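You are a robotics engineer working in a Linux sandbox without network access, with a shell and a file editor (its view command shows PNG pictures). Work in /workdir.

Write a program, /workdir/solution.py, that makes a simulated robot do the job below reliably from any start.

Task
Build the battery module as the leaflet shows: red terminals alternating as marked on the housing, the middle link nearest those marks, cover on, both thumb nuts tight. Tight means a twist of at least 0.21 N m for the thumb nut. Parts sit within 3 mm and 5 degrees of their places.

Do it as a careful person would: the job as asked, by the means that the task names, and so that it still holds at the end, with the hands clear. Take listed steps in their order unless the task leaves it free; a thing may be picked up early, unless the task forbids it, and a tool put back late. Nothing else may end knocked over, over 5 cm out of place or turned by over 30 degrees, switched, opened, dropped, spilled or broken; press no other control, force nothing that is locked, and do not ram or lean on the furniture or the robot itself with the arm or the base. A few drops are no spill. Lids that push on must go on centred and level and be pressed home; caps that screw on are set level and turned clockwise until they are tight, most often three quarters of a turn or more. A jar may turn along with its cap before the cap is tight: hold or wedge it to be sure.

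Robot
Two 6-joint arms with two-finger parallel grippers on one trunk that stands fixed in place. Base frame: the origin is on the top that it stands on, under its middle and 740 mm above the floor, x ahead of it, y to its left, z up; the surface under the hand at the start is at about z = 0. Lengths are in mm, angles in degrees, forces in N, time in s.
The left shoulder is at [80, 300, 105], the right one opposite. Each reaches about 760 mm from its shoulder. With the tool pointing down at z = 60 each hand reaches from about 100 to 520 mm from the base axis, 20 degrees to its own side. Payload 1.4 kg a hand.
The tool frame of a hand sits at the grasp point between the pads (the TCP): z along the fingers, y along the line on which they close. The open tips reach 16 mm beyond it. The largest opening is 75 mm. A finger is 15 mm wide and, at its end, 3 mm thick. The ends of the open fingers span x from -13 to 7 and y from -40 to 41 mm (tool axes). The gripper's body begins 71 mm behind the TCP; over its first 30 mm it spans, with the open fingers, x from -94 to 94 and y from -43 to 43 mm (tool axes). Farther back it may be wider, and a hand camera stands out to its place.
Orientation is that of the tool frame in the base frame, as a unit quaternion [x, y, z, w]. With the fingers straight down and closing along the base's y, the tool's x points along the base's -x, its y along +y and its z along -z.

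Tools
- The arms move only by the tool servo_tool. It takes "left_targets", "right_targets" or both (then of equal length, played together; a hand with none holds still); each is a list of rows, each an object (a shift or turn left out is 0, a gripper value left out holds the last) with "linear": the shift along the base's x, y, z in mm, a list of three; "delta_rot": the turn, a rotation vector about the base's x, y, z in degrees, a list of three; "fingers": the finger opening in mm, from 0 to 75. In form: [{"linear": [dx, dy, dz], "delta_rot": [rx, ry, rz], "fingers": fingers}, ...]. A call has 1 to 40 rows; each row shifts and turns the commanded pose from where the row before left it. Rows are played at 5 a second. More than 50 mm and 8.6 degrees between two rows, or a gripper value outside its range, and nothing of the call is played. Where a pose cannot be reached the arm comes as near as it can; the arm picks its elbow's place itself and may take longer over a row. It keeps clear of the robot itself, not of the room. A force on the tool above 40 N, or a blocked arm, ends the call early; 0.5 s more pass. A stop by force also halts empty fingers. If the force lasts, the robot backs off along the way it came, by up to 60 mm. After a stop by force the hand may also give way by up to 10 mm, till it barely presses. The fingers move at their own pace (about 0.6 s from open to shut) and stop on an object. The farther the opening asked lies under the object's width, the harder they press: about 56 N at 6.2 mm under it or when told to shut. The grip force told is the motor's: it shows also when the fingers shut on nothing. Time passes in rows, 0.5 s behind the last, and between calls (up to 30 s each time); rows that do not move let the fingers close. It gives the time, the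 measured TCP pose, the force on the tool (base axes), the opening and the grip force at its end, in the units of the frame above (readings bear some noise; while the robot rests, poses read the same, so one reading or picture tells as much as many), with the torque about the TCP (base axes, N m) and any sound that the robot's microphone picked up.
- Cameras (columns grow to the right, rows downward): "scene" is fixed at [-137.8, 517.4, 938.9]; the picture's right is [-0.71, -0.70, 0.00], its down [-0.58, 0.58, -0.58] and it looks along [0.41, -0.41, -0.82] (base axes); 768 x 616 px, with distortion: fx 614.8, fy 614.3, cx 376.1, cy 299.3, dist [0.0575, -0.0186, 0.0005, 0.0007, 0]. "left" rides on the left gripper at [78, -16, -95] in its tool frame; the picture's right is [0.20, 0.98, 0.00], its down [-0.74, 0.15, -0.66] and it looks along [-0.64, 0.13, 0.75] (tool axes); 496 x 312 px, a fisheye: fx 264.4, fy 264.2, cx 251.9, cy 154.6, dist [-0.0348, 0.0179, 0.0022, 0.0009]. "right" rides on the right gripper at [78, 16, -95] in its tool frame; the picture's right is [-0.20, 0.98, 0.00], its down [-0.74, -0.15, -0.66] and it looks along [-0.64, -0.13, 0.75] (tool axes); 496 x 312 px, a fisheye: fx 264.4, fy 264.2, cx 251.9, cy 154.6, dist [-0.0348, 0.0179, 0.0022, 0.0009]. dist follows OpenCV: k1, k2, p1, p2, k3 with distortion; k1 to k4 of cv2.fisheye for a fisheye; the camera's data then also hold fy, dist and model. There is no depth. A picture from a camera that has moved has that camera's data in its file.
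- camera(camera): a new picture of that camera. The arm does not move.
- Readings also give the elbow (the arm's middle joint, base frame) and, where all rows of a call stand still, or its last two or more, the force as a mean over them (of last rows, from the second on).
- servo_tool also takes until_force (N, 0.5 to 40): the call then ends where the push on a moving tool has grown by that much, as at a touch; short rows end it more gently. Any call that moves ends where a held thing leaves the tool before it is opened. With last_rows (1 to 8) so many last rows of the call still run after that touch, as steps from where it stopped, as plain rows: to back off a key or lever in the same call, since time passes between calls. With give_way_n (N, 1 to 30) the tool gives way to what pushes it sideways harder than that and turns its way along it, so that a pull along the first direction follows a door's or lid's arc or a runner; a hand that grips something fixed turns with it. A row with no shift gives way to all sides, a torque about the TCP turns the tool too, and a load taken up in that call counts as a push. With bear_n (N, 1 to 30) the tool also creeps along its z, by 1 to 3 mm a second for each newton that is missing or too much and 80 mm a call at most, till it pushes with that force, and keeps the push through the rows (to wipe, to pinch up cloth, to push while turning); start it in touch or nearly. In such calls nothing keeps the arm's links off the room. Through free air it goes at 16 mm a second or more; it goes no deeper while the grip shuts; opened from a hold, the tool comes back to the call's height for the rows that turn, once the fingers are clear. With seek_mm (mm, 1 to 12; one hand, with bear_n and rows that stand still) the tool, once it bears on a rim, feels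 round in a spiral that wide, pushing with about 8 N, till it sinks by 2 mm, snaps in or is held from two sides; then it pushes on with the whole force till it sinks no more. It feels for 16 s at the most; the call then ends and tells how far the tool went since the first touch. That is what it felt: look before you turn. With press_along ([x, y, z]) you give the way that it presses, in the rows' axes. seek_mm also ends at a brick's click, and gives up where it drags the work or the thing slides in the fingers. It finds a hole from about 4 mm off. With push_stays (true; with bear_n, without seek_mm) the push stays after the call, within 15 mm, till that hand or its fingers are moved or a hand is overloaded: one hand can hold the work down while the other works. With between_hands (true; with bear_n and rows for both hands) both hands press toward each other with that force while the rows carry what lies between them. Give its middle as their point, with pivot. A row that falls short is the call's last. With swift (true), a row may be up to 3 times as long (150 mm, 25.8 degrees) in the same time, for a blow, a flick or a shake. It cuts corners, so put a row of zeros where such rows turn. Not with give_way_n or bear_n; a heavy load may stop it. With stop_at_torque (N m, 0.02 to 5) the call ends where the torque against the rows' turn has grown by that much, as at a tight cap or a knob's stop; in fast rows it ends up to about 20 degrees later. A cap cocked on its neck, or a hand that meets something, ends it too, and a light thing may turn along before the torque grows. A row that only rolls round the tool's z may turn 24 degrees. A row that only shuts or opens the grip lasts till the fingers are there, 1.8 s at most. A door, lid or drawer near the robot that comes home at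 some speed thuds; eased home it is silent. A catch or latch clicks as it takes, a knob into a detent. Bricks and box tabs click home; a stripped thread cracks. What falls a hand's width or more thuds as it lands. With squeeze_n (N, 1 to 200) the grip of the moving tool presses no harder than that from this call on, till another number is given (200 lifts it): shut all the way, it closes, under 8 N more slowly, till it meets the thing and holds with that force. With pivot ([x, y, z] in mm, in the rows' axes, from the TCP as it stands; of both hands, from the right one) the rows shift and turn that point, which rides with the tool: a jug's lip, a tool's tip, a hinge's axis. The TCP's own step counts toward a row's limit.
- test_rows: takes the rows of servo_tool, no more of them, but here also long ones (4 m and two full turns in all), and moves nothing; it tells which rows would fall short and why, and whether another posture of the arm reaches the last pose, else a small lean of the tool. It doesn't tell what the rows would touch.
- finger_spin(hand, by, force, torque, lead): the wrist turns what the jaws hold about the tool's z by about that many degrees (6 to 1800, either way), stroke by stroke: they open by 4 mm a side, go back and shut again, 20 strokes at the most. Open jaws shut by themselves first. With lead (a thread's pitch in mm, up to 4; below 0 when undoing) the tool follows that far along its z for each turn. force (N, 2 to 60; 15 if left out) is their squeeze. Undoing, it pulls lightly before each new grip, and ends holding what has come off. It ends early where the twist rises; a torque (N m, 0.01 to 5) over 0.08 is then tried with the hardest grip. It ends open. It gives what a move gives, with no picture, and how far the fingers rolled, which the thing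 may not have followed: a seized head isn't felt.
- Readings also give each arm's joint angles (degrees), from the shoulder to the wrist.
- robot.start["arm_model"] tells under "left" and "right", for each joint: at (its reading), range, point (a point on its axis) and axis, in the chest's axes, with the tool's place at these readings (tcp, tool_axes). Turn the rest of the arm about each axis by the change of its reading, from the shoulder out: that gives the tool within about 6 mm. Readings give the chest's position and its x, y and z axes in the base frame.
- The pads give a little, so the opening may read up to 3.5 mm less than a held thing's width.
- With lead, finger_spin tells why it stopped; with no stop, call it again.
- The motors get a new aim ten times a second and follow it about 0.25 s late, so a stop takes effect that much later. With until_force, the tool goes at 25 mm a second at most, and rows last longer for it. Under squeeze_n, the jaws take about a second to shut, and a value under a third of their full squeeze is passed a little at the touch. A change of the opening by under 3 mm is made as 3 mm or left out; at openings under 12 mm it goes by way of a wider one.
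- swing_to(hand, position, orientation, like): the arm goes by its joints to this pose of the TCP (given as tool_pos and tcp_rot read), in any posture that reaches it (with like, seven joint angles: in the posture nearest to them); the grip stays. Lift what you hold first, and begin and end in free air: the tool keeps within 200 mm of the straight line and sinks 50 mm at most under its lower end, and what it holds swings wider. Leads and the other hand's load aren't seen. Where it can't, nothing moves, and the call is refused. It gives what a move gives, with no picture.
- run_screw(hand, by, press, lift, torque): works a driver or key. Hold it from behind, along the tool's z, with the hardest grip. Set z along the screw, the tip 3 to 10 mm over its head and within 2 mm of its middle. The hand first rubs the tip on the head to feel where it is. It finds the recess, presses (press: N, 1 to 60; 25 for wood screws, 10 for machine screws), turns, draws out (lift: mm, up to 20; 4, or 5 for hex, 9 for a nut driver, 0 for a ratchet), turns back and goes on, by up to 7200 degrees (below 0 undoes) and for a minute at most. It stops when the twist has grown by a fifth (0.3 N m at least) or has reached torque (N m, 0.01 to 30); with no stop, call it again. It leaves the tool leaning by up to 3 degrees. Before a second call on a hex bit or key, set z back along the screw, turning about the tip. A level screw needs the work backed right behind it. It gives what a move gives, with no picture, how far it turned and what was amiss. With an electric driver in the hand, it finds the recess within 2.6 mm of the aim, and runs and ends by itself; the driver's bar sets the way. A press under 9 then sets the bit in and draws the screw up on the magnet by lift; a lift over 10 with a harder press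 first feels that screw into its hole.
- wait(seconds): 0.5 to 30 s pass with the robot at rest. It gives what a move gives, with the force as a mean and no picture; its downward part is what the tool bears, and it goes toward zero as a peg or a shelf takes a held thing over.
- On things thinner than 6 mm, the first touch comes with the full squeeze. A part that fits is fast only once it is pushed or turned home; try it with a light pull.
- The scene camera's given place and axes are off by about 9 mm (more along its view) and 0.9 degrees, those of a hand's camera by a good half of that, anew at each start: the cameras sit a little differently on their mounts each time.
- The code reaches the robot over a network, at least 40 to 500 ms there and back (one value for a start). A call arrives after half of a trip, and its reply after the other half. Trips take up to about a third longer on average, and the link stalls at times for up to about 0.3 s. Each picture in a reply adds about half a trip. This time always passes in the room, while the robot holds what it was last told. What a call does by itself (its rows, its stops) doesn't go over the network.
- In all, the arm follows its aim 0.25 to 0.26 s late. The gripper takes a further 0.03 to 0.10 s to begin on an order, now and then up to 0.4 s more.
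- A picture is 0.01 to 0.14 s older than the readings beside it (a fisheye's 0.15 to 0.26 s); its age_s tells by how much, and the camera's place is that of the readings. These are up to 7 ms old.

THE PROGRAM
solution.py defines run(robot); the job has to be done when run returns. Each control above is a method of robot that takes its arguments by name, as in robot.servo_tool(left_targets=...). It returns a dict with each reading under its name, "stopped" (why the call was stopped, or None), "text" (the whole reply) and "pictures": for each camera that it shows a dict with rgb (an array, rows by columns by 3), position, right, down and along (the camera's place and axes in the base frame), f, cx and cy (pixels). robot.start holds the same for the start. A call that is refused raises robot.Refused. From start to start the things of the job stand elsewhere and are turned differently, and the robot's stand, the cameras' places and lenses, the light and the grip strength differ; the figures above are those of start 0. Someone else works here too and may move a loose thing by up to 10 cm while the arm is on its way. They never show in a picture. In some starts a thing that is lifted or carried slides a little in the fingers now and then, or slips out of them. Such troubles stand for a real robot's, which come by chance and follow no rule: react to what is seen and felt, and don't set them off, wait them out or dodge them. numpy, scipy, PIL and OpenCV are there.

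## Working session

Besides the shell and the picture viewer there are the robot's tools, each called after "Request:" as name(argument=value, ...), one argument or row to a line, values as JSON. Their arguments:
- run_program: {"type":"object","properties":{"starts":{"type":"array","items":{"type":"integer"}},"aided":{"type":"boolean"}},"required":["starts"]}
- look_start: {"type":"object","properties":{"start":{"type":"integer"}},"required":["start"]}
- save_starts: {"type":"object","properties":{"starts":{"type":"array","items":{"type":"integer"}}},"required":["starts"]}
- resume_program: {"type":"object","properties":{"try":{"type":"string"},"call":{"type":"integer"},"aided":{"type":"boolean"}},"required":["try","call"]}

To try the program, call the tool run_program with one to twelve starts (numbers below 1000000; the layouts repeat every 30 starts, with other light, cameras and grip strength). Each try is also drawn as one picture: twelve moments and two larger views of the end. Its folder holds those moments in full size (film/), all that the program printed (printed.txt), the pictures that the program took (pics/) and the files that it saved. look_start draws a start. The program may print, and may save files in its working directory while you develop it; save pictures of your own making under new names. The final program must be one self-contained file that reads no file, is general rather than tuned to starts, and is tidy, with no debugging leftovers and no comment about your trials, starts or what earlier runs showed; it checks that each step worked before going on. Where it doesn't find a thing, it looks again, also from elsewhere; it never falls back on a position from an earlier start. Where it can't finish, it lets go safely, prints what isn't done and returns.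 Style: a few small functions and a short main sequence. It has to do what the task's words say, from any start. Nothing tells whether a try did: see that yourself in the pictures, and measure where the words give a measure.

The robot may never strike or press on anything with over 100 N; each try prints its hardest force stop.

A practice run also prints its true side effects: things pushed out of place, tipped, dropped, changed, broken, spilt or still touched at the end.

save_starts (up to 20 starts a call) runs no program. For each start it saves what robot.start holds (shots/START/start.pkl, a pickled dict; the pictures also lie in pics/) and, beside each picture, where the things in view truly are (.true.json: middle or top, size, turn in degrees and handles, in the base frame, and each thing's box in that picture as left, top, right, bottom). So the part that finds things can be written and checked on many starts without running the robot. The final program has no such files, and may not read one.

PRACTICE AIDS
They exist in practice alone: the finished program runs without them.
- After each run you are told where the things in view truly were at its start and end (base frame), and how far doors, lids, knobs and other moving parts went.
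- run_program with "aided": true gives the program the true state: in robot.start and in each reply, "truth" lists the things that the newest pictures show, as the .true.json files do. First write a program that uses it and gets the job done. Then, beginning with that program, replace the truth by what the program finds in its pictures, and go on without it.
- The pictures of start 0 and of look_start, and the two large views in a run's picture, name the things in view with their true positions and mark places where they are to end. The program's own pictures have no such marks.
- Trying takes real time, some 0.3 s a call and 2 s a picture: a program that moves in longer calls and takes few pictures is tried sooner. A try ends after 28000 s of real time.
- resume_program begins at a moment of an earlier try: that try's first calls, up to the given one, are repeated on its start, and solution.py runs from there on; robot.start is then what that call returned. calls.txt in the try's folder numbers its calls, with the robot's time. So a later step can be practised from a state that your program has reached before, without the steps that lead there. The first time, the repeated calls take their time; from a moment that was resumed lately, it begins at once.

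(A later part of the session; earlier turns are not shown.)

Request:
run_program(
  starts=[172,173,174,175,176,177,178,179,183,187,199,200],
  aided=false,
)

```text
start 172: the program ran to its end; ended at 1861 s after 686 calls; force stops 0; side effects: none; picture: runs/048_start172/film.png
truly, at the start (base frame, mm): small cell middle [597.0, 337.0, 54.0], turned -147.0 degrees; small cell middle [165.0, 362.0, 54.0], turned -90.0 degrees; small cell middle [168.0, 38.0, 54.0], turned 159.0 degrees; small cell middle [274.0, 237.0, 54.0], turned -4.0 degrees; cell separator middle [452.0, -256.0, 55.0], turned -92.0 degrees; cell link middle [71.0, -77.0, 9.0], turned 112.0 degrees; cell separator middle [450.0, -298.0, 55.0], turned -92.0 degrees; cell link middle [282.0, -225.0, 9.0], turned 34.0 degrees; cell separator middle [449.0, -340.0, 55.0], turned -92.0 degrees; cell link middle [197.0, -411.0, 9.0], turned 40.0 degrees; module cover middle [256.0, -29.0, 13.0], turned -86.0 degrees; thumb nut middle [338.0, 280.0, 8.0], turned 171.0 degrees; thumb nut middle [161.0, -96.0, 8.0], turned 154.0 degrees; slotted holder middle [450.0, -298.0, 17.0], turned -92.0 degrees; leaflet middle [577.0, 45.0, 133.0], turned -86.0 degrees; module housing middle [373.0, 0.0, 77.0], turned -90.0 degrees
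truly, at the end (base frame, mm): small cell middle [373.0, 19.0, 70.0], turned 90.0 degrees; small cell middle [373.0, -19.0, 70.0], turned -90.0 degrees; small cell middle [372.0, -57.0, 70.0], turned 90.0 degrees; small cell middle [373.0, 57.0, 70.0], turned -90.0 degrees; cell separator middle [372.0, 38.0, 63.0], turned -90.0 degrees; cell link middle [390.0, 37.0, 123.0], turned -90.0 degrees; cell separator middle [372.0, -38.0, 63.0], turned -90.0 degrees; cell link middle [357.0, -1.0, 123.0], turned 90.0 degrees; cell separator middle [373.0, -1.0, 63.0], turned -90.0 degrees; cell link middle [389.0, -38.0, 123.0], turned 89.0 degrees; module cover middle [372.0, 0.0, 145.0], turned -90.0 degrees; thumb nut middle [373.0, 103.0, 145.0], turned 155.0 degrees; thumb nut middle [373.0, -103.0, 145.0], turned 112.0 degrees; slotted holder middle [450.0, -298.0, 17.0], turned -92.0 degrees
Nut tightened with 0.47 N m
Nut tightened with 0.44 N m
The module is built.

start 173: the program ran to its end; ended at 1809 s after 665 calls; force stops 0; side effects: none; picture: runs/048_start173/film.png
truly, at the start (base frame, mm): small cell middle [319.0, 476.0, 54.0], turned 28.0 degrees; small cell middle [76.0, 170.0, 54.0], turned 119.0 degrees; small cell middle [521.0, 399.0, 54.0], turned -65.0 degrees; small cell middle [498.0, 537.0, 54.0], turned 68.0 degrees; cell separator middle [449.0, -69.0, 55.0], turned -99.0 degrees; cell link middle [205.0, -103.0, 9.0], turned -89.0 degrees; cell separator middle [442.0, -110.0, 55.0], turned -99.0 degrees; cell link middle [305.0, -120.0, 9.0], turned 50.0 degrees; cell separator middle [436.0, -152.0, 55.0], turned -99.0 degrees; cell link middle [125.0, -142.0, 9.0], turned -113.0 degrees; module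 cover middle [238.0, 134.0, 13.0], turned -95.0 degrees; thumb nut middle [459.0, 87.0, 8.0], turned -127.0 degrees; thumb nut middle [118.0, 47.0, 8.0], turned 180.0 degrees; module housing middle [373.0, 150.0, 77.0], turned -90.0 degrees; slotted holder middle [442.0, -110.0, 17.0], turned -99.0 degrees; leaflet middle [626.0, 120.0, 133.0], turned -97.0 degrees
truly, at the end (base frame, mm): small cell middle [373.0, 132.0, 70.0], turned -91.0 degrees; small cell middle [373.0, 94.0, 70.0], turned 90.0 degrees; small cell middle [373.0, 208.0, 70.0], turned -90.0 degrees; small cell middle [372.0, 170.0, 70.0], turned 90.0 degrees; cell separator middle [373.0, 151.0, 63.0], turned -90.0 degrees; cell link middle [356.0, 150.0, 123.0], turned -89.0 degrees; cell separator middle [373.0, 188.0, 63.0], turned -90.0 degrees; cell link middle [390.0, 188.0, 123.0], turned 89.0 degrees; cell separator middle [373.0, 112.0, 63.0], turned -90.0 degrees; cell link middle [389.0, 112.0, 123.0], turned -90.0 degrees; module cover middle [372.0, 151.0, 145.0], turned -90.0 degrees; thumb nut middle [373.0, 47.0, 145.0], turned -47.0 degrees; thumb nut middle [373.0, 253.0, 145.0], turned -100.0 degrees; module housing middle [373.0, 150.0, 77.0], turned -90.0 degrees; slotted holder middle [442.0, -110.0, 17.0], turned -99.0 degrees
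Nut tightened with 0.48 N m
Nut tightened with 0.42 N m
The module is built.

start 174: the program ran to its end; ended at 2709 s after 1008 calls; force stops 0; side effects: none; picture: runs/048_start174/film.png
truly, at the start (base frame, mm): small cell middle [518.0, 109.0, 54.0], turned -121.0 degrees; small cell middle [175.0, 196.0, 54.0], turned 130.0 degrees; small cell middle [295.0, 188.0, 54.0], turned 16.0 degrees; small cell middle [484.0, 40.0, 54.0], turned -64.0 degrees; cell separator middle [490.0, -347.0, 55.0], turned -92.0 degrees; cell link middle [185.0, -402.0, 9.0], turned 179.0 degrees; cell separator middle [489.0, -389.0, 55.0], turned -92.0 degrees; cell link middle [252.0, -493.0, 9.0], turned 145.0 degrees; cell separator middle [487.0, -431.0, 55.0], turned -92.0 degrees; cell link middle [69.0, -531.0, 9.0], turned 141.0 degrees; module cover middle [248.0, -257.0, 13.0], turned -94.0 degrees; thumb nut middle [129.0, -237.0, 8.0], turned 20.0 degrees; thumb nut middle [295.0, 62.0, 8.0], turned 147.0 degrees; slotted holder middle [489.0, -389.0, 17.0], turned -92.0 degrees; module housing middle [373.0, -200.0, 77.0], turned -90.0 degrees
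truly, at the end (base frame, mm): small cell middle [372.0, -181.0, 70.0], turned 90.0 degrees; small cell middle [373.0, -256.0, 70.0], turned 90.0 degrees; small cell middle [373.0, -143.0, 70.0], turned -90.0 degrees; small cell middle [372.0, -218.0, 70.0], turned -90.0 degrees; cell separator middle [372.0, -238.0, 63.0], turned -90.0 degrees; cell link middle [389.0, -237.0, 123.0], turned -89.0 degrees; cell separator middle [373.0, -162.0, 63.0], turned -90.0 degrees; cell link middle [389.0, -161.0, 123.0], turned -91.0 degrees; cell separator middle [373.0, -200.0, 63.0], turned -90.0 degrees; cell link middle [355.0, -200.0, 123.0], turned -90.0 degrees; module cover middle [373.0, -200.0, 145.0], turned 90.0 degrees; thumb nut middle [373.0, -97.0, 150.0], turned 50.0 degrees; thumb nut middle [373.0, -303.0, 145.0], turned 103.0 degrees; module housing middle [373.0, -200.0, 77.0], turned -90.0 degrees; slotted holder middle [489.0, -389.0, 17.0], turned -92.0 degrees; leaflet middle [642.0, -200.0, 133.0], turned -90.0 degrees
Mishap: the link stands otherwise than it seemed
Nut tightened with 0.42 N m
Mishap: stopped in row 6 (right hand): the held thing left the tool; the commanded pose is now the measured one
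Mishap: the nut stands otherwise than it seemed
Mishap: the nut stands otherwise than it seemed
Mishap: the nut stands otherwise than it seemed
Mishap: the nut stands otherwise than it seemed
Mishap: the nut does not go into its place
Not done: a nut is not tight on the cover

start 175: the program ran to its end; ended at 2233 s after 798 calls; force stops 0; side effects: none; picture: runs/048_start175/film.png
truly, at the start (base frame, mm): small cell middle [325.0, 324.0, 54.0], turned -74.0 degrees; small cell middle [235.0, 443.0, 54.0], turned 54.0 degrees; small cell middle [366.0, 441.0, 54.0], turned -150.0 degrees; small cell middle [380.0, 269.0, 54.0], turned -99.0 degrees; cell separator middle [435.0, -133.0, 55.0], turned -89.0 degrees; cell link middle [214.0, -132.0, 9.0], turned 15.0 degrees; cell separator middle [435.0, -175.0, 55.0], turned -89.0 degrees; cell link middle [303.0, -146.0, 9.0], turned 120.0 degrees; cell separator middle [436.0, -217.0, 55.0], turned -89.0 degrees; cell link middle [282.0, -207.0, 9.0], turned -17.0 degrees; module cover middle [231.0, 33.0, 13.0], turned -91.0 degrees; thumb nut middle [308.0, 209.0, 8.0], turned -143.0 degrees; thumb nut middle [158.0, 7.0, 8.0], turned 107.0 degrees; slotted holder middle [435.0, -175.0, 17.0], turned -89.0 degrees; leaflet middle [602.0, 132.0, 133.0], turned -82.0 degrees; module housing middle [373.0, 50.0, 77.0], turned -90.0 degrees
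truly, at the end (base frame, mm): small cell middle [372.0, 32.0, 70.0], turned -90.0 degrees; small cell middle [373.0, 107.0, 70.0], turned -90.0 degrees; small cell middle [373.0, 69.0, 70.0], turned 90.0 degrees; small cell middle [372.0, -7.0, 70.0], turned 90.0 degrees; cell separator middle [373.0, 88.0, 63.0], turned -90.0 degrees; cell link middle [388.0, 88.0, 123.0], turned 90.0 degrees; cell separator middle [373.0, 50.0, 63.0], turned -90.0 degrees; cell link middle [355.0, 51.0, 123.0], turned 89.0 degrees; cell separator middle [373.0, 12.0, 63.0], turned -90.0 degrees; cell link middle [388.0, 12.0, 123.0], turned 90.0 degrees; module cover middle [372.0, 51.0, 145.0], turned -90.0 degrees; thumb nut middle [373.0, 153.0, 145.0], turned -87.0 degrees; thumb nut middle [373.0, -53.0, 145.0], turned 94.0 degrees; slotted holder middle [435.0, -175.0, 17.0], turned -89.0 degrees; module housing middle [373.0, 50.0, 77.0], turned -90.0 degrees; leaflet middle [602.0, 132.0, 133.0], turned -82.0 degrees
Mishap: the cell stands otherwise than it seemed
Mishap: stopped in row 1 (left hand): the held thing left the tool; the commanded pose is now the measured one
Nut tightened with 0.41 N m
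Nut tightened with 0.46 N m
The module is built.

start 176: the program ran to its end; ended at 1797 s after 653 calls; force stops 0; side effects: none; picture: runs/048_start176/film.png
truly, at the start (base frame, mm): small cell middle [416.0, 249.0, 54.0], turned -88.0 degrees; small cell middle [98.0, 23.0, 54.0], turned 179.0 degrees; small cell middle [98.0, 163.0, 54.0], turned 160.0 degrees; small cell middle [600.0, 291.0, 54.0], turned -2.0 degrees; cell separator middle [475.0, -240.0, 55.0], turned -108.0 degrees; cell link middle [186.0, -79.0, 9.0], turned 178.0 degrees; cell separator middle [462.0, -280.0, 55.0], turned -108.0 degrees; cell link middle [293.0, -206.0, 9.0], turned 100.0 degrees; cell separator middle [449.0, -319.0, 55.0], turned -108.0 degrees; cell link middle [316.0, -281.0, 9.0], turned 123.0 degrees; module cover middle [239.0, 93.0, 13.0], turned 83.0 degrees; thumb nut middle [341.0, 237.0, 8.0], turned -8.0 degrees; thumb nut middle [197.0, -141.0, 8.0], turned -8.0 degrees; slotted holder middle [462.0, -280.0, 17.0], turned -108.0 degrees; module housing middle [373.0, 0.0, 77.0], turned -90.0 degrees; leaflet middle [631.0, -7.0, 133.0], turned -91.0 degrees
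truly, at the end (base frame, mm): small cell middle [372.0, -19.0, 70.0], turned -90.0 degrees; small cell middle [372.0, 19.0, 70.0], turned 90.0 degrees; small cell middle [372.0, -57.0, 70.0], turned 90.0 degrees; small cell middle [372.0, 57.0, 70.0], turned -90.0 degrees; cell separator middle [372.0, 38.0, 63.0], turned -90.0 degrees; cell link middle [389.0, 38.0, 123.0], turned 90.0 degrees; cell separator middle [373.0, 0.0, 63.0], turned -90.0 degrees; cell link middle [357.0, -1.0, 123.0], turned 89.0 degrees; cell separator middle [372.0, -38.0, 63.0], turned -90.0 degrees; cell link middle [387.0, -37.0, 123.0], turned -91.0 degrees; module cover middle [374.0, 1.0, 145.0], turned 90.0 degrees; thumb nut middle [373.0, 103.0, 145.0], turned -6.0 degrees; thumb nut middle [373.0, -103.0, 145.0], turned -53.0 degrees; slotted holder middle [462.0, -280.0, 17.0], turned -108.0 degrees; module housing middle [373.0, 0.0, 77.0], turned -90.0 degrees
Nut tightened with 0.45 N m
Nut tightened with 0.49 N m
The module is built.

start 177: the program ran to its end; ended at 1908 s after 706 calls; force stops 0; side effects: none; picture: runs/048_start177/film.png
truly, at the start (base frame, mm): small cell middle [424.0, 254.0, 54.0], turned -149.0 degrees; small cell middle [473.0, 131.0, 54.0], turned -67.0 degrees; small cell middle [424.0, 396.0, 54.0], turned -148.0 degrees; small cell middle [354.0, 426.0, 54.0], turned -88.0 degrees; cell separator middle [384.0, -250.0, 55.0], turned -76.0 degrees; cell link middle [339.0, -182.0, 9.0], turned -178.0 degrees; cell separator middle [395.0, -291.0, 55.0], turned -76.0 degrees; cell link middle [220.0, -261.0, 9.0], turned -65.0 degrees; cell separator middle [404.0, -329.0, 55.0], turned -76.0 degrees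; cell link middle [191.0, -359.0, 9.0], turned -145.0 degrees; module cover middle [248.0, 0.0, 13.0], turned -90.0 degrees; thumb nut middle [171.0, 110.0, 8.0], turned 77.0 degrees; thumb nut middle [166.0, -131.0, 8.0], turned 3.0 degrees; slotted holder middle [395.0, -291.0, 17.0], turned -76.0 degrees; module housing middle [373.0, 0.0, 77.0], turned -90.0 degrees; leaflet middle [639.0, -65.0, 133.0], turned -90.0 degrees
truly, at the end (base frame, mm): small cell middle [372.0, 19.0, 70.0], turned 90.0 degrees; small cell middle [373.0, -19.0, 70.0], turned -90.0 degrees; small cell middle [373.0, -57.0, 70.0], turned 90.0 degrees; small cell middle [372.0, 57.0, 70.0], turned -90.0 degrees; cell separator middle [373.0, -39.0, 63.0], turned -90.0 degrees; cell link middle [388.0, 37.0, 123.0], turned -90.0 degrees; cell separator middle [373.0, -1.0, 63.0], turned -90.0 degrees; cell link middle [357.0, 0.0, 123.0], turned 91.0 degrees; cell separator middle [373.0, 37.0, 63.0], turned -90.0 degrees; cell link middle [388.0, -39.0, 123.0], turned -90.0 degrees; module cover middle [374.0, 0.0, 145.0], turned -90.0 degrees; thumb nut middle [373.0, 103.0, 145.0], turned 99.0 degrees; thumb nut middle [373.0, -103.0, 145.0], turned 35.0 degrees; slotted holder middle [395.0, -291.0, 17.0], turned -76.0 degrees
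Nut tightened with 0.44 N m
Nut tightened with 0.42 N m
The module is built.

start 178: the program ran to its end; ended at 1821 s after 701 calls; force stops 0; side effects: none; picture: runs/048_start178/film.png
truly, at the start (base frame, mm): small cell middle [279.0, 343.0, 54.0], turned -64.0 degrees; small cell middle [388.0, 312.0, 54.0], turned 62.0 degrees; small cell middle [478.0, 95.0, 54.0], turned -163.0 degrees; small cell middle [295.0, 435.0, 54.0], turned 104.0 degrees; cell separator middle [420.0, -143.0, 55.0], turned -71.0 degrees; cell link middle [169.0, -90.0, 9.0], turned 34.0 degrees; cell separator middle [434.0, -183.0, 55.0], turned -71.0 degrees; cell link middle [284.0, -140.0, 9.0], turned -53.0 degrees; cell separator middle [448.0, -223.0, 55.0], turned -71.0 degrees; cell link middle [324.0, -254.0, 9.0], turned -10.0 degrees; module cover middle [257.0, 87.0, 13.0], turned -89.0 degrees; thumb nut middle [167.0, 268.0, 8.0], turned 11.0 degrees; thumb nut middle [175.0, 66.0, 8.0], turned 153.0 degrees; slotted holder middle [434.0, -183.0, 17.0], turned -71.0 degrees; module housing middle [373.0, 100.0, 77.0], turned -90.0 degrees; leaflet middle [619.0, 67.0, 133.0], turned -91.0 degrees
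truly, at the end (base frame, mm): small cell middle [372.0, 156.0, 70.0], turned -90.0 degrees; small cell middle [372.0, 43.0, 70.0], turned 90.0 degrees; small cell middle [373.0, 81.0, 70.0], turned -90.0 degrees; small cell middle [372.0, 119.0, 70.0], turned 90.0 degrees; cell separator middle [373.0, 100.0, 63.0], turned -90.0 degrees; cell link middle [388.0, 138.0, 123.0], turned 90.0 degrees; cell separator middle [373.0, 61.0, 63.0], turned -90.0 degrees; cell link middle [357.0, 100.0, 123.0], turned -90.0 degrees; cell separator middle [372.0, 138.0, 63.0], turned -90.0 degrees; cell link middle [389.0, 63.0, 123.0], turned 90.0 degrees; module cover middle [373.0, 100.0, 145.0], turned -90.0 degrees; thumb nut middle [373.0, -3.0, 145.0], turned 8.0 degrees; thumb nut middle [373.0, 203.0, 145.0], turned -159.0 degrees; slotted holder middle [434.0, -183.0, 17.0], turned -71.0 degrees; module housing middle [373.0, 100.0, 77.0], turned -90.0 degrees
Mishap: the cell stands otherwise than it seemed
Nut tightened with 0.46 N m
Nut tightened with 0.49 N m
The module is built.

start 179: the program ran to its end; ended at 1923 s after 748 calls; force stops 0; side effects: none; picture: runs/048_start179/film.png
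truly, at the start (base frame, mm): small cell middle [488.0, 350.0, 54.0], turned 97.0 degrees; small cell middle [602.0, 304.0, 54.0], turned 102.0 degrees; small cell middle [337.0, 507.0, 54.0], turned 126.0 degrees; small cell middle [521.0, 426.0, 54.0], turned 148.0 degrees; cell separator middle [318.0, -80.0, 55.0], turned -154.0 degrees; cell link middle [141.0, 235.0, 9.0], turned 25.0 degrees; cell separator middle [280.0, -98.0, 55.0], turned -154.0 degrees; cell link middle [207.0, -20.0, 9.0], turned -93.0 degrees; cell separator middle [242.0, -117.0, 55.0], turned -154.0 degrees; cell link middle [16.0, -94.0, 9.0], turned -66.0 degrees; module cover middle [313.0, 255.0, 13.0], turned -137.0 degrees; thumb nut middle [342.0, 393.0, 8.0], turned -69.0 degrees; thumb nut middle [170.0, 149.0, 8.0], turned 35.0 degrees; module housing middle [405.0, 161.0, 77.0], turned -135.0 degrees; slotted holder middle [280.0, -98.0, 17.0], turned -154.0 degrees; leaflet middle [579.0, 66.0, 133.0], turned -134.0 degrees
truly, at the end (base frame, mm): small cell middle [418.0, 174.0, 70.0], turned 45.0 degrees; small cell middle [391.0, 147.0, 70.0], turned -135.0 degrees; small cell middle [364.0, 121.0, 70.0], turned 45.0 degrees; small cell middle [445.0, 201.0, 70.0], turned -135.0 degrees; cell separator middle [432.0, 188.0, 63.0], turned -135.0 degrees; cell link middle [442.0, 177.0, 123.0], turned 45.0 degrees; cell separator middle [405.0, 161.0, 63.0], turned -135.0 degrees; cell link middle [389.0, 123.0, 123.0], turned -136.0 degrees; cell separator middle [377.0, 134.0, 63.0], turned -135.0 degrees; cell link middle [392.0, 173.0, 123.0], turned 45.0 degrees; module cover middle [405.0, 161.0, 145.0], turned -135.0 degrees; thumb nut middle [478.0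, 233.0, 145.0], turned -82.0 degrees; thumb nut middle [332.0, 88.0, 145.0], turned 5.0 degrees; module housing middle [405.0, 161.0, 77.0], turned -135.0 degrees; slotted holder middle [280.0, -98.0, 17.0], turned -154.0 degrees
Nut tightened with 0.48 N m
Nut tightened with 0.47 N m
The module is built.

start 183: the program ran to its end; ended at 1991 s after 728 calls; force stops 0; side effects: none; picture: runs/048_start183/film.png
truly, at the start (base frame, mm): small cell middle [432.0, 171.0, 54.0], turned 120.0 degrees; small cell middle [356.0, 209.0, 54.0], turned 167.0 degrees; small cell middle [532.0, 294.0, 54.0], turned 77.0 degrees; small cell middle [460.0, 370.0, 54.0], turned 90.0 degrees; cell separator middle [426.0, -239.0, 55.0], turned -59.0 degrees; cell link middle [117.0, -77.0, 9.0], turned -7.0 degrees; cell separator middle [448.0, -274.0, 55.0], turned -58.0 degrees; cell link middle [310.0, -264.0, 9.0], turned -66.0 degrees; cell separator middle [470.0, -310.0, 55.0], turned -58.0 degrees; cell link middle [253.0, -368.0, 9.0], turned -176.0 degrees; module cover middle [230.0, 49.0, 13.0], turned 94.0 degrees; thumb nut middle [226.0, 382.0, 8.0], turned 89.0 degrees; thumb nut middle [228.0, -199.0, 8.0], turned -173.0 degrees; slotted holder middle [448.0, -274.0, 17.0], turned -58.0 degrees; module housing middle [373.0, 0.0, 77.0], turned -90.0 degrees; leaflet middle [637.0, -40.0, 133.0], turned -89.0 degrees
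truly, at the end (base frame, mm): small cell middle [373.0, 19.0, 70.0], turned 90.0 degrees; small cell middle [373.0, -19.0, 70.0], turned -90.0 degrees; small cell middle [372.0, -57.0, 70.0], turned 90.0 degrees; small cell middle [373.0, 57.0, 70.0], turned -90.0 degrees; cell separator middle [373.0, -38.0, 63.0], turned -90.0 degrees; cell link middle [388.0, 39.0, 123.0], turned -90.0 degrees; cell separator middle [373.0, 0.0, 63.0], turned -90.0 degrees; cell link middle [357.0, 0.0, 123.0], turned 91.0 degrees; cell separator middle [373.0, 38.0, 63.0], turned -90.0 degrees; cell link middle [389.0, -38.0, 123.0], turned -91.0 degrees; module cover middle [372.0, 0.0, 145.0], turned 90.0 degrees; thumb nut middle [373.0, 103.0, 145.0], turned 101.0 degrees; thumb nut middle [373.0, -103.0, 145.0], turned -113.0 degrees; slotted holder middle [448.0, -274.0, 17.0], turned -58.0 degrees; module housing middle [373.0, 0.0, 77.0], turned -90.0 degrees
Nut tightened with 0.42 N m
Nut tightened with 0.47 N m
The module is built.

start 187: the program ran to its end; ended at 2180 s after 749 calls; force stops 0; side effects: none; picture: runs/048_start187/film.png
truly, at the start (base frame, mm): small cell middle [423.0, 432.0, 54.0], turned 179.0 degrees; small cell middle [465.0, 315.0, 54.0], turned -152.0 degrees; small cell middle [311.0, 526.0, 54.0], turned -98.0 degrees; small cell middle [258.0, 405.0, 54.0], turned -115.0 degrees; cell separator middle [462.0, -52.0, 55.0], turned -91.0 degrees; cell link middle [124.0, 106.0, 9.0], turned 139.0 degrees; cell separator middle [461.0, -94.0, 55.0], turned -91.0 degrees; cell link middle [184.0, 34.0, 9.0], turned -30.0 degrees; cell separator middle [461.0, -136.0, 55.0], turned -91.0 degrees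; cell link middle [137.0, -105.0, 9.0], turned 38.0 degrees; module cover middle [255.0, 248.0, 13.0], turned -92.0 degrees; thumb nut middle [458.0, 198.0, 8.0], turned -124.0 degrees; thumb nut middle [384.0, 8.0, 8.0], turned 57.0 degrees; module housing middle [373.0, 200.0, 77.0], turned -90.0 degrees; leaflet middle [630.0, 256.0, 133.0], turned -96.0 degrees; slotted holder middle [461.0, -94.0, 17.0], turned -91.0 degrees
truly, at the end (base frame, mm): small cell middle [373.0, 219.0, 70.0], turned 90.0 degrees; small cell middle [372.0, 143.0, 70.0], turned 89.0 degrees; small cell middle [373.0, 257.0, 70.0], turned -90.0 degrees; small cell middle [373.0, 181.0, 70.0], turned -90.0 degrees; cell separator middle [373.0, 199.0, 63.0], turned -90.0 degrees; cell link middle [388.0, 162.0, 123.0], turned -90.0 degrees; cell separator middle [373.0, 238.0, 63.0], turned -90.0 degrees; cell link middle [389.0, 237.0, 123.0], turned 90.0 degrees; cell separator middle [373.0, 162.0, 63.0], turned -90.0 degrees; cell link middle [358.0, 200.0, 123.0], turned 90.0 degrees; module cover middle [374.0, 199.0, 145.0], turned -90.0 degrees; thumb nut middle [373.0, 97.0, 145.0], turned -36.0 degrees; thumb nut middle [373.0, 303.0, 145.0], turned 83.0 degrees; module housing middle [373.0, 200.0, 77.0], turned -90.0 degrees; leaflet middle [630.0, 256.0, 133.0], turned -96.0 degrees; slotted holder middle [461.0, -94.0, 17.0], turned -91.0 degrees
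Mishap: the cell stands otherwise than it seemed
Nut tightened with 0.41 N m
Nut tightened with 0.44 N m
The module is built.

start 199: the program ran to its end; ended at 1902 s after 711 calls; force stops 0; side effects: none; picture: runs/048_start199/film.png
truly, at the start (base frame, mm): small cell middle [84.0, 95.0, 54.0], turned -7.0 degrees; small cell middle [312.0, 334.0, 54.0], turned -44.0 degrees; small cell middle [316.0, 145.0, 54.0], turned 77.0 degrees; small cell middle [414.0, 293.0, 54.0], turned 86.0 degrees; cell separator middle [417.0, -358.0, 55.0], turned -101.0 degrees; cell link middle [246.0, -294.0, 9.0], turned -43.0 degrees; cell separator middle [408.0, -399.0, 55.0], turned -101.0 degrees; cell link middle [322.0, -398.0, 9.0], turned 91.0 degrees; cell separator middle [400.0, -440.0, 55.0], turned -101.0 degrees; cell link middle [162.0, -441.0, 9.0], turned 34.0 degrees; module cover middle [179.0, -41.0, 13.0], turned 165.0 degrees; thumb nut middle [243.0, 243.0, 8.0], turned 10.0 degrees; thumb nut middle [247.0, -141.0, 8.0], turned 4.0 degrees; slotted holder middle [408.0, -399.0, 17.0], turned -101.0 degrees; module housing middle [373.0, -100.0, 77.0], turned -90.0 degrees; leaflet middle [636.0, -15.0, 133.0], turned -86.0 degrees
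truly, at the end (base frame, mm): small cell middle [372.0, -119.0, 70.0], turned -90.0 degrees; small cell middle [372.0, -43.0, 70.0], turned -90.0 degrees; small cell middle [373.0, -157.0, 70.0], turned 90.0 degrees; small cell middle [373.0, -80.0, 70.0], turned 90.0 degrees; cell separator middle [373.0, -61.0, 63.0], turned -90.0 degrees; cell link middle [388.0, -138.0, 123.0], turned -88.0 degrees; cell separator middle [373.0, -99.0, 63.0], turned -90.0 degrees; cell link middle [388.0, -62.0, 123.0], turned -89.0 degrees; cell separator middle [373.0, -137.0, 63.0], turned -90.0 degrees; cell link middle [356.0, -100.0, 123.0], turned 89.0 degrees; module cover middle [373.0, -101.0, 145.0], turned 90.0 degrees; thumb nut middle [373.0, 3.0, 145.0], turned -109.0 degrees; thumb nut middle [373.0, -203.0, 145.0], turned 8.0 degrees; slotted holder middle [408.0, -399.0, 17.0], turned -101.0 degrees; module housing middle [373.0, -100.0, 77.0], turned -90.0 degrees
Nut tightened with 0.45 N m
Nut tightened with 0.44 N m
The module is built.

start 200: the program ran to its end; ended at 1829 s after 732 calls; force stops 0; side effects: none; picture: runs/048_start200/film.png
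truly, at the start (base frame, mm): small cell middle [13.0, 114.0, 54.0], turned 127.0 degrees; small cell middle [302.0, 73.0, 54.0], turned -164.0 degrees; small cell middle [150.0, -10.0, 54.0], turned 100.0 degrees; small cell middle [105.0, -81.0, 54.0], turned 82.0 degrees; cell separator middle [534.0, -170.0, 55.0], turned -56.0 degrees; cell link middle [358.0, -363.0, 9.0], turned -30.0 degrees; cell separator middle [557.0, -205.0, 55.0], turned -56.0 degrees; cell link middle [455.0, -340.0, 9.0], turned -15.0 degrees; cell separator middle [581.0, -240.0, 55.0], turned -56.0 degrees; cell link middle [333.0, -512.0, 9.0], turned 47.0 degrees; module cover middle [228.0, -192.0, 13.0], turned -57.0 degrees; thumb nut middle [218.0, 123.0, 8.0], turned 145.0 degrees; thumb nut middle [382.0, -304.0, 8.0], turned 135.0 degrees; slotted holder middle [557.0, -205.0, 17.0], turned -56.0 degrees; module housing middle [334.0, -90.0, 77.0], turned -45.0 degrees; leaflet middle [556.0, 67.0, 133.0], turned -44.0 degrees
truly, at the end (base frame, mm): small cell middle [294.0, -50.0, 70.0], turned -45.0 degrees; small cell middle [374.0, -130.0, 70.0], turned 135.0 degrees; small cell middle [321.0, -76.0, 70.0], turned 135.0 degrees; small cell middle [348.0, -103.0, 70.0], turned -45.0 degrees; cell separator middle [308.0, -63.0, 63.0], turned -45.0 degrees; cell link middle [318.0, -52.0, 123.0], turned -45.0 degrees; cell separator middle [335.0, -89.0, 63.0], turned -45.0 degrees; cell link middle [373.0, -106.0, 123.0], turned -46.0 degrees; cell separator middle [361.0, -116.0, 63.0], turned -45.0 degrees; cell link middle [323.0, -100.0, 123.0], turned 136.0 degrees; module cover middle [333.0, -89.0, 145.0], turned -45.0 degrees; thumb nut middle [262.0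, -16.0, 145.0], turned 113.0 degrees; thumb nut middle [407.0, -163.0, 145.0], turned 175.0 degrees; module housing middle [334.0, -90.0, 77.0], turned -45.0 degrees; slotted holder middle [557.0, -205.0, 17.0], turned -56.0 degrees
Mishap: stopped in row 6 (right hand): the held thing left the tool; the commanded pose is now the measured one
Nut tightened with 0.48 N m
Nut tightened with 0.43 N m
The module is built.
```

```bash
cd /workdir/runs/048_start174; ls; ls pics | wc -l; wc -l calls.txt; tail -5 calls.txt | cut -c1-250; grep -n -i -E "left the tool" calls.txt | cut -c1-250; ls pics | tail -60 | tr '\n' ' '
```

```text
calls.txt
film
film.png
pics
printed.txt
solution.py
350
1008 calls.txt
1004 2699.3 s camera
1005 2699.5 s camera
1006 2701.5 s test_rows
1007 2706.0 s servo_tool
1008 2709.2 s servo_tool
824_right.json 824_right.png 826_left.json 826_left.png 827_right.json 827_right.png 832_left.json 832_left.png 833_right.json 833_right.png 838_left.json 838_left.png 840_right.json 840_right.png 845_right.json 845_right.png 854_left.json 854_left.png 864_left.json 864_left.png 874_left.json 874_left.png 877_left.json 877_left.png 887_left.json 887_left.png 888_right.json 888_right.png 893_left.json 893_left.png 895_right.json 895_right.png 900_left.json 900_left.png 902_left.json 902_left.png 912_left.json 912_left.png 913_right.json 913_right.png 916_left.json 916_left.png 917_right.json 917_right.png 932_left.json 932_left.png 933_right.json 933_right.png 949_left.json 949_left.png 950_right.json 950_right.png 969_left.json 969_left.png 970_right.json 970_right.png 996_left.json 996_left.png 997_right.json 997_right.png 
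```

View /workdir/runs/048_start174/film.png

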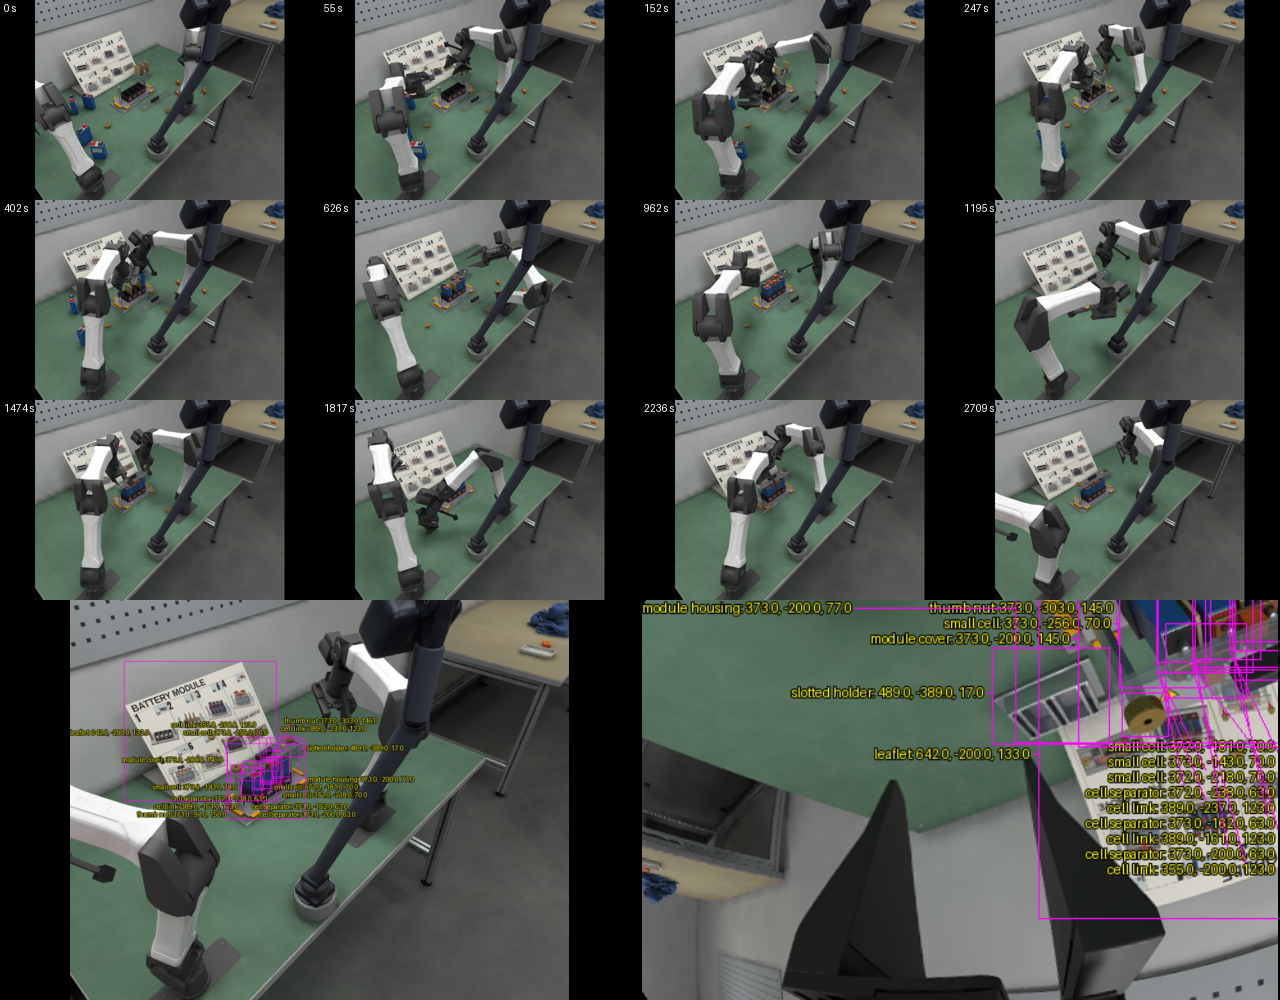

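```bash
cd /workdir/runs/048_start174; sed -n '885,1008p' calls.txt | awk '{printf "%s:%s:%s ", $1,$2,substr($4,1,5)}'; echo; python3 - <<'E'
import cv2,numpy as np
names=['900_left','902_left','912_left','913_right','916_left','917_right','932_left','933_right','969_left','970_right','996_left','997_right']
ims=[]
for n in names:
    im=cv2.imread(f'pics/{n}.png')[::-1,::-1].copy();cv2.putText(im,n,(5,18),0,.6,(0,255,255),2);ims.append(im)
cv2.imwrite('/workdir/dev/m174.jpg',np.vstack([np.hstack(ims[i:i+4]) for i in (0,4,8)]),[1,93])
E
```

```text
885:2358.9:camer 886:2359.2:camer 887:2364.9:servo 888:2368.8:servo 889:2372.4:servo 890:2376.1:servo 891:2379.6:servo 892:2383.9:servo 893:2388.2:servo 894:2392.4:servo 895:2396.7:servo 896:2400.6:servo 897:2404.3:servo 898:2408.0:servo 899:2411.7:servo 900:2415.3:servo 901:2419.2:servo 902:2422.5:servo 903:2425.5:servo 904:2434.0:servo 905:2434.2:camer 906:2434.5:camer 907:2440.1:servo 908:2443.8:servo 909:2447.5:servo 910:2451.2:servo 911:2455.1:servo 912:2458.9:servo 913:2462.2:servo 914:2465.1:servo 915:2473.6:servo 916:2477.2:servo 917:2480.9:servo 918:2484.6:servo 919:2488.6:servo 920:2492.5:servo 921:2496.2:servo 922:2499.3:servo 923:2504.9:servo 924:2505.8:servo 925:2507.5:servo 926:2510.3:servo 927:2517.8:servo 928:2526.8:servo 929:2530.7:servo 930:2534.4:servo 931:2534.5:camer 932:2534.8:camer 933:2540.7:servo 934:2544.3:servo 935:2548.0:servo 936:2548.2:camer 937:2548.5:camer 938:2554.4:servo 939:2558.1:servo 940:2561.8:servo 941:2565.4:servo 942:2568.9:servo 943:2573.2:servo 944:2577.0:servo 945:2580.5:servo 946:2583.6:servo 947:2585.3:servo 948:2590.4:servo 949:2594.2:servo 950:2597.9:servo 951:2600.2:servo 952:2604.0:servo 953:2605.3:servo 954:2610.4:servo 955:2611.7:servo 956:2612.9:servo 957:2614.2:servo 958:2615.5:servo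 959:2616.8:servo 960:2618.0:servo 961:2619.3:servo 962:2620.6:servo 963:2621.9:servo 964:2623.1:servo 965:2624.4:servo 966:2625.6:servo 967:2626.9:servo 968:2628.2:servo 969:2629.4:servo 970:2630.7:servo 971:2632.0:servo 972:2633.2:servo 973:2634.6:servo 974:2635.8:servo 975:2637.1:servo 976:2638.4:servo 977:2639.7:servo 978:2640.9:servo 979:2642.2:servo 980:2643.5:servo 981:2644.8:servo 982:2646.1:servo 983:2647.3:servo 984:2648.6:servo 985:2649.9:servo 986:2651.2:servo 987:2652.5:servo 988:2653.8:servo 989:2655.1:servo 990:2660.3:servo 991:2664.0:servo 992:2667.7:servo 993:2671.3:servo 994:2674.0:servo 995:2677.9:servo 996:2679.1:servo 997:2682.0:servo 998:2682.2:camer 999:2682.4:camer 1000:2688.2:servo 1001:2688.4:camer 1002:2688.7:camer 1003:2699.1:servo 1004:2699.3:camer 1005:2699.5:camer 1006:2701.5:test_ 1007:2706.0:servo 1008:2709.2:servo 
```

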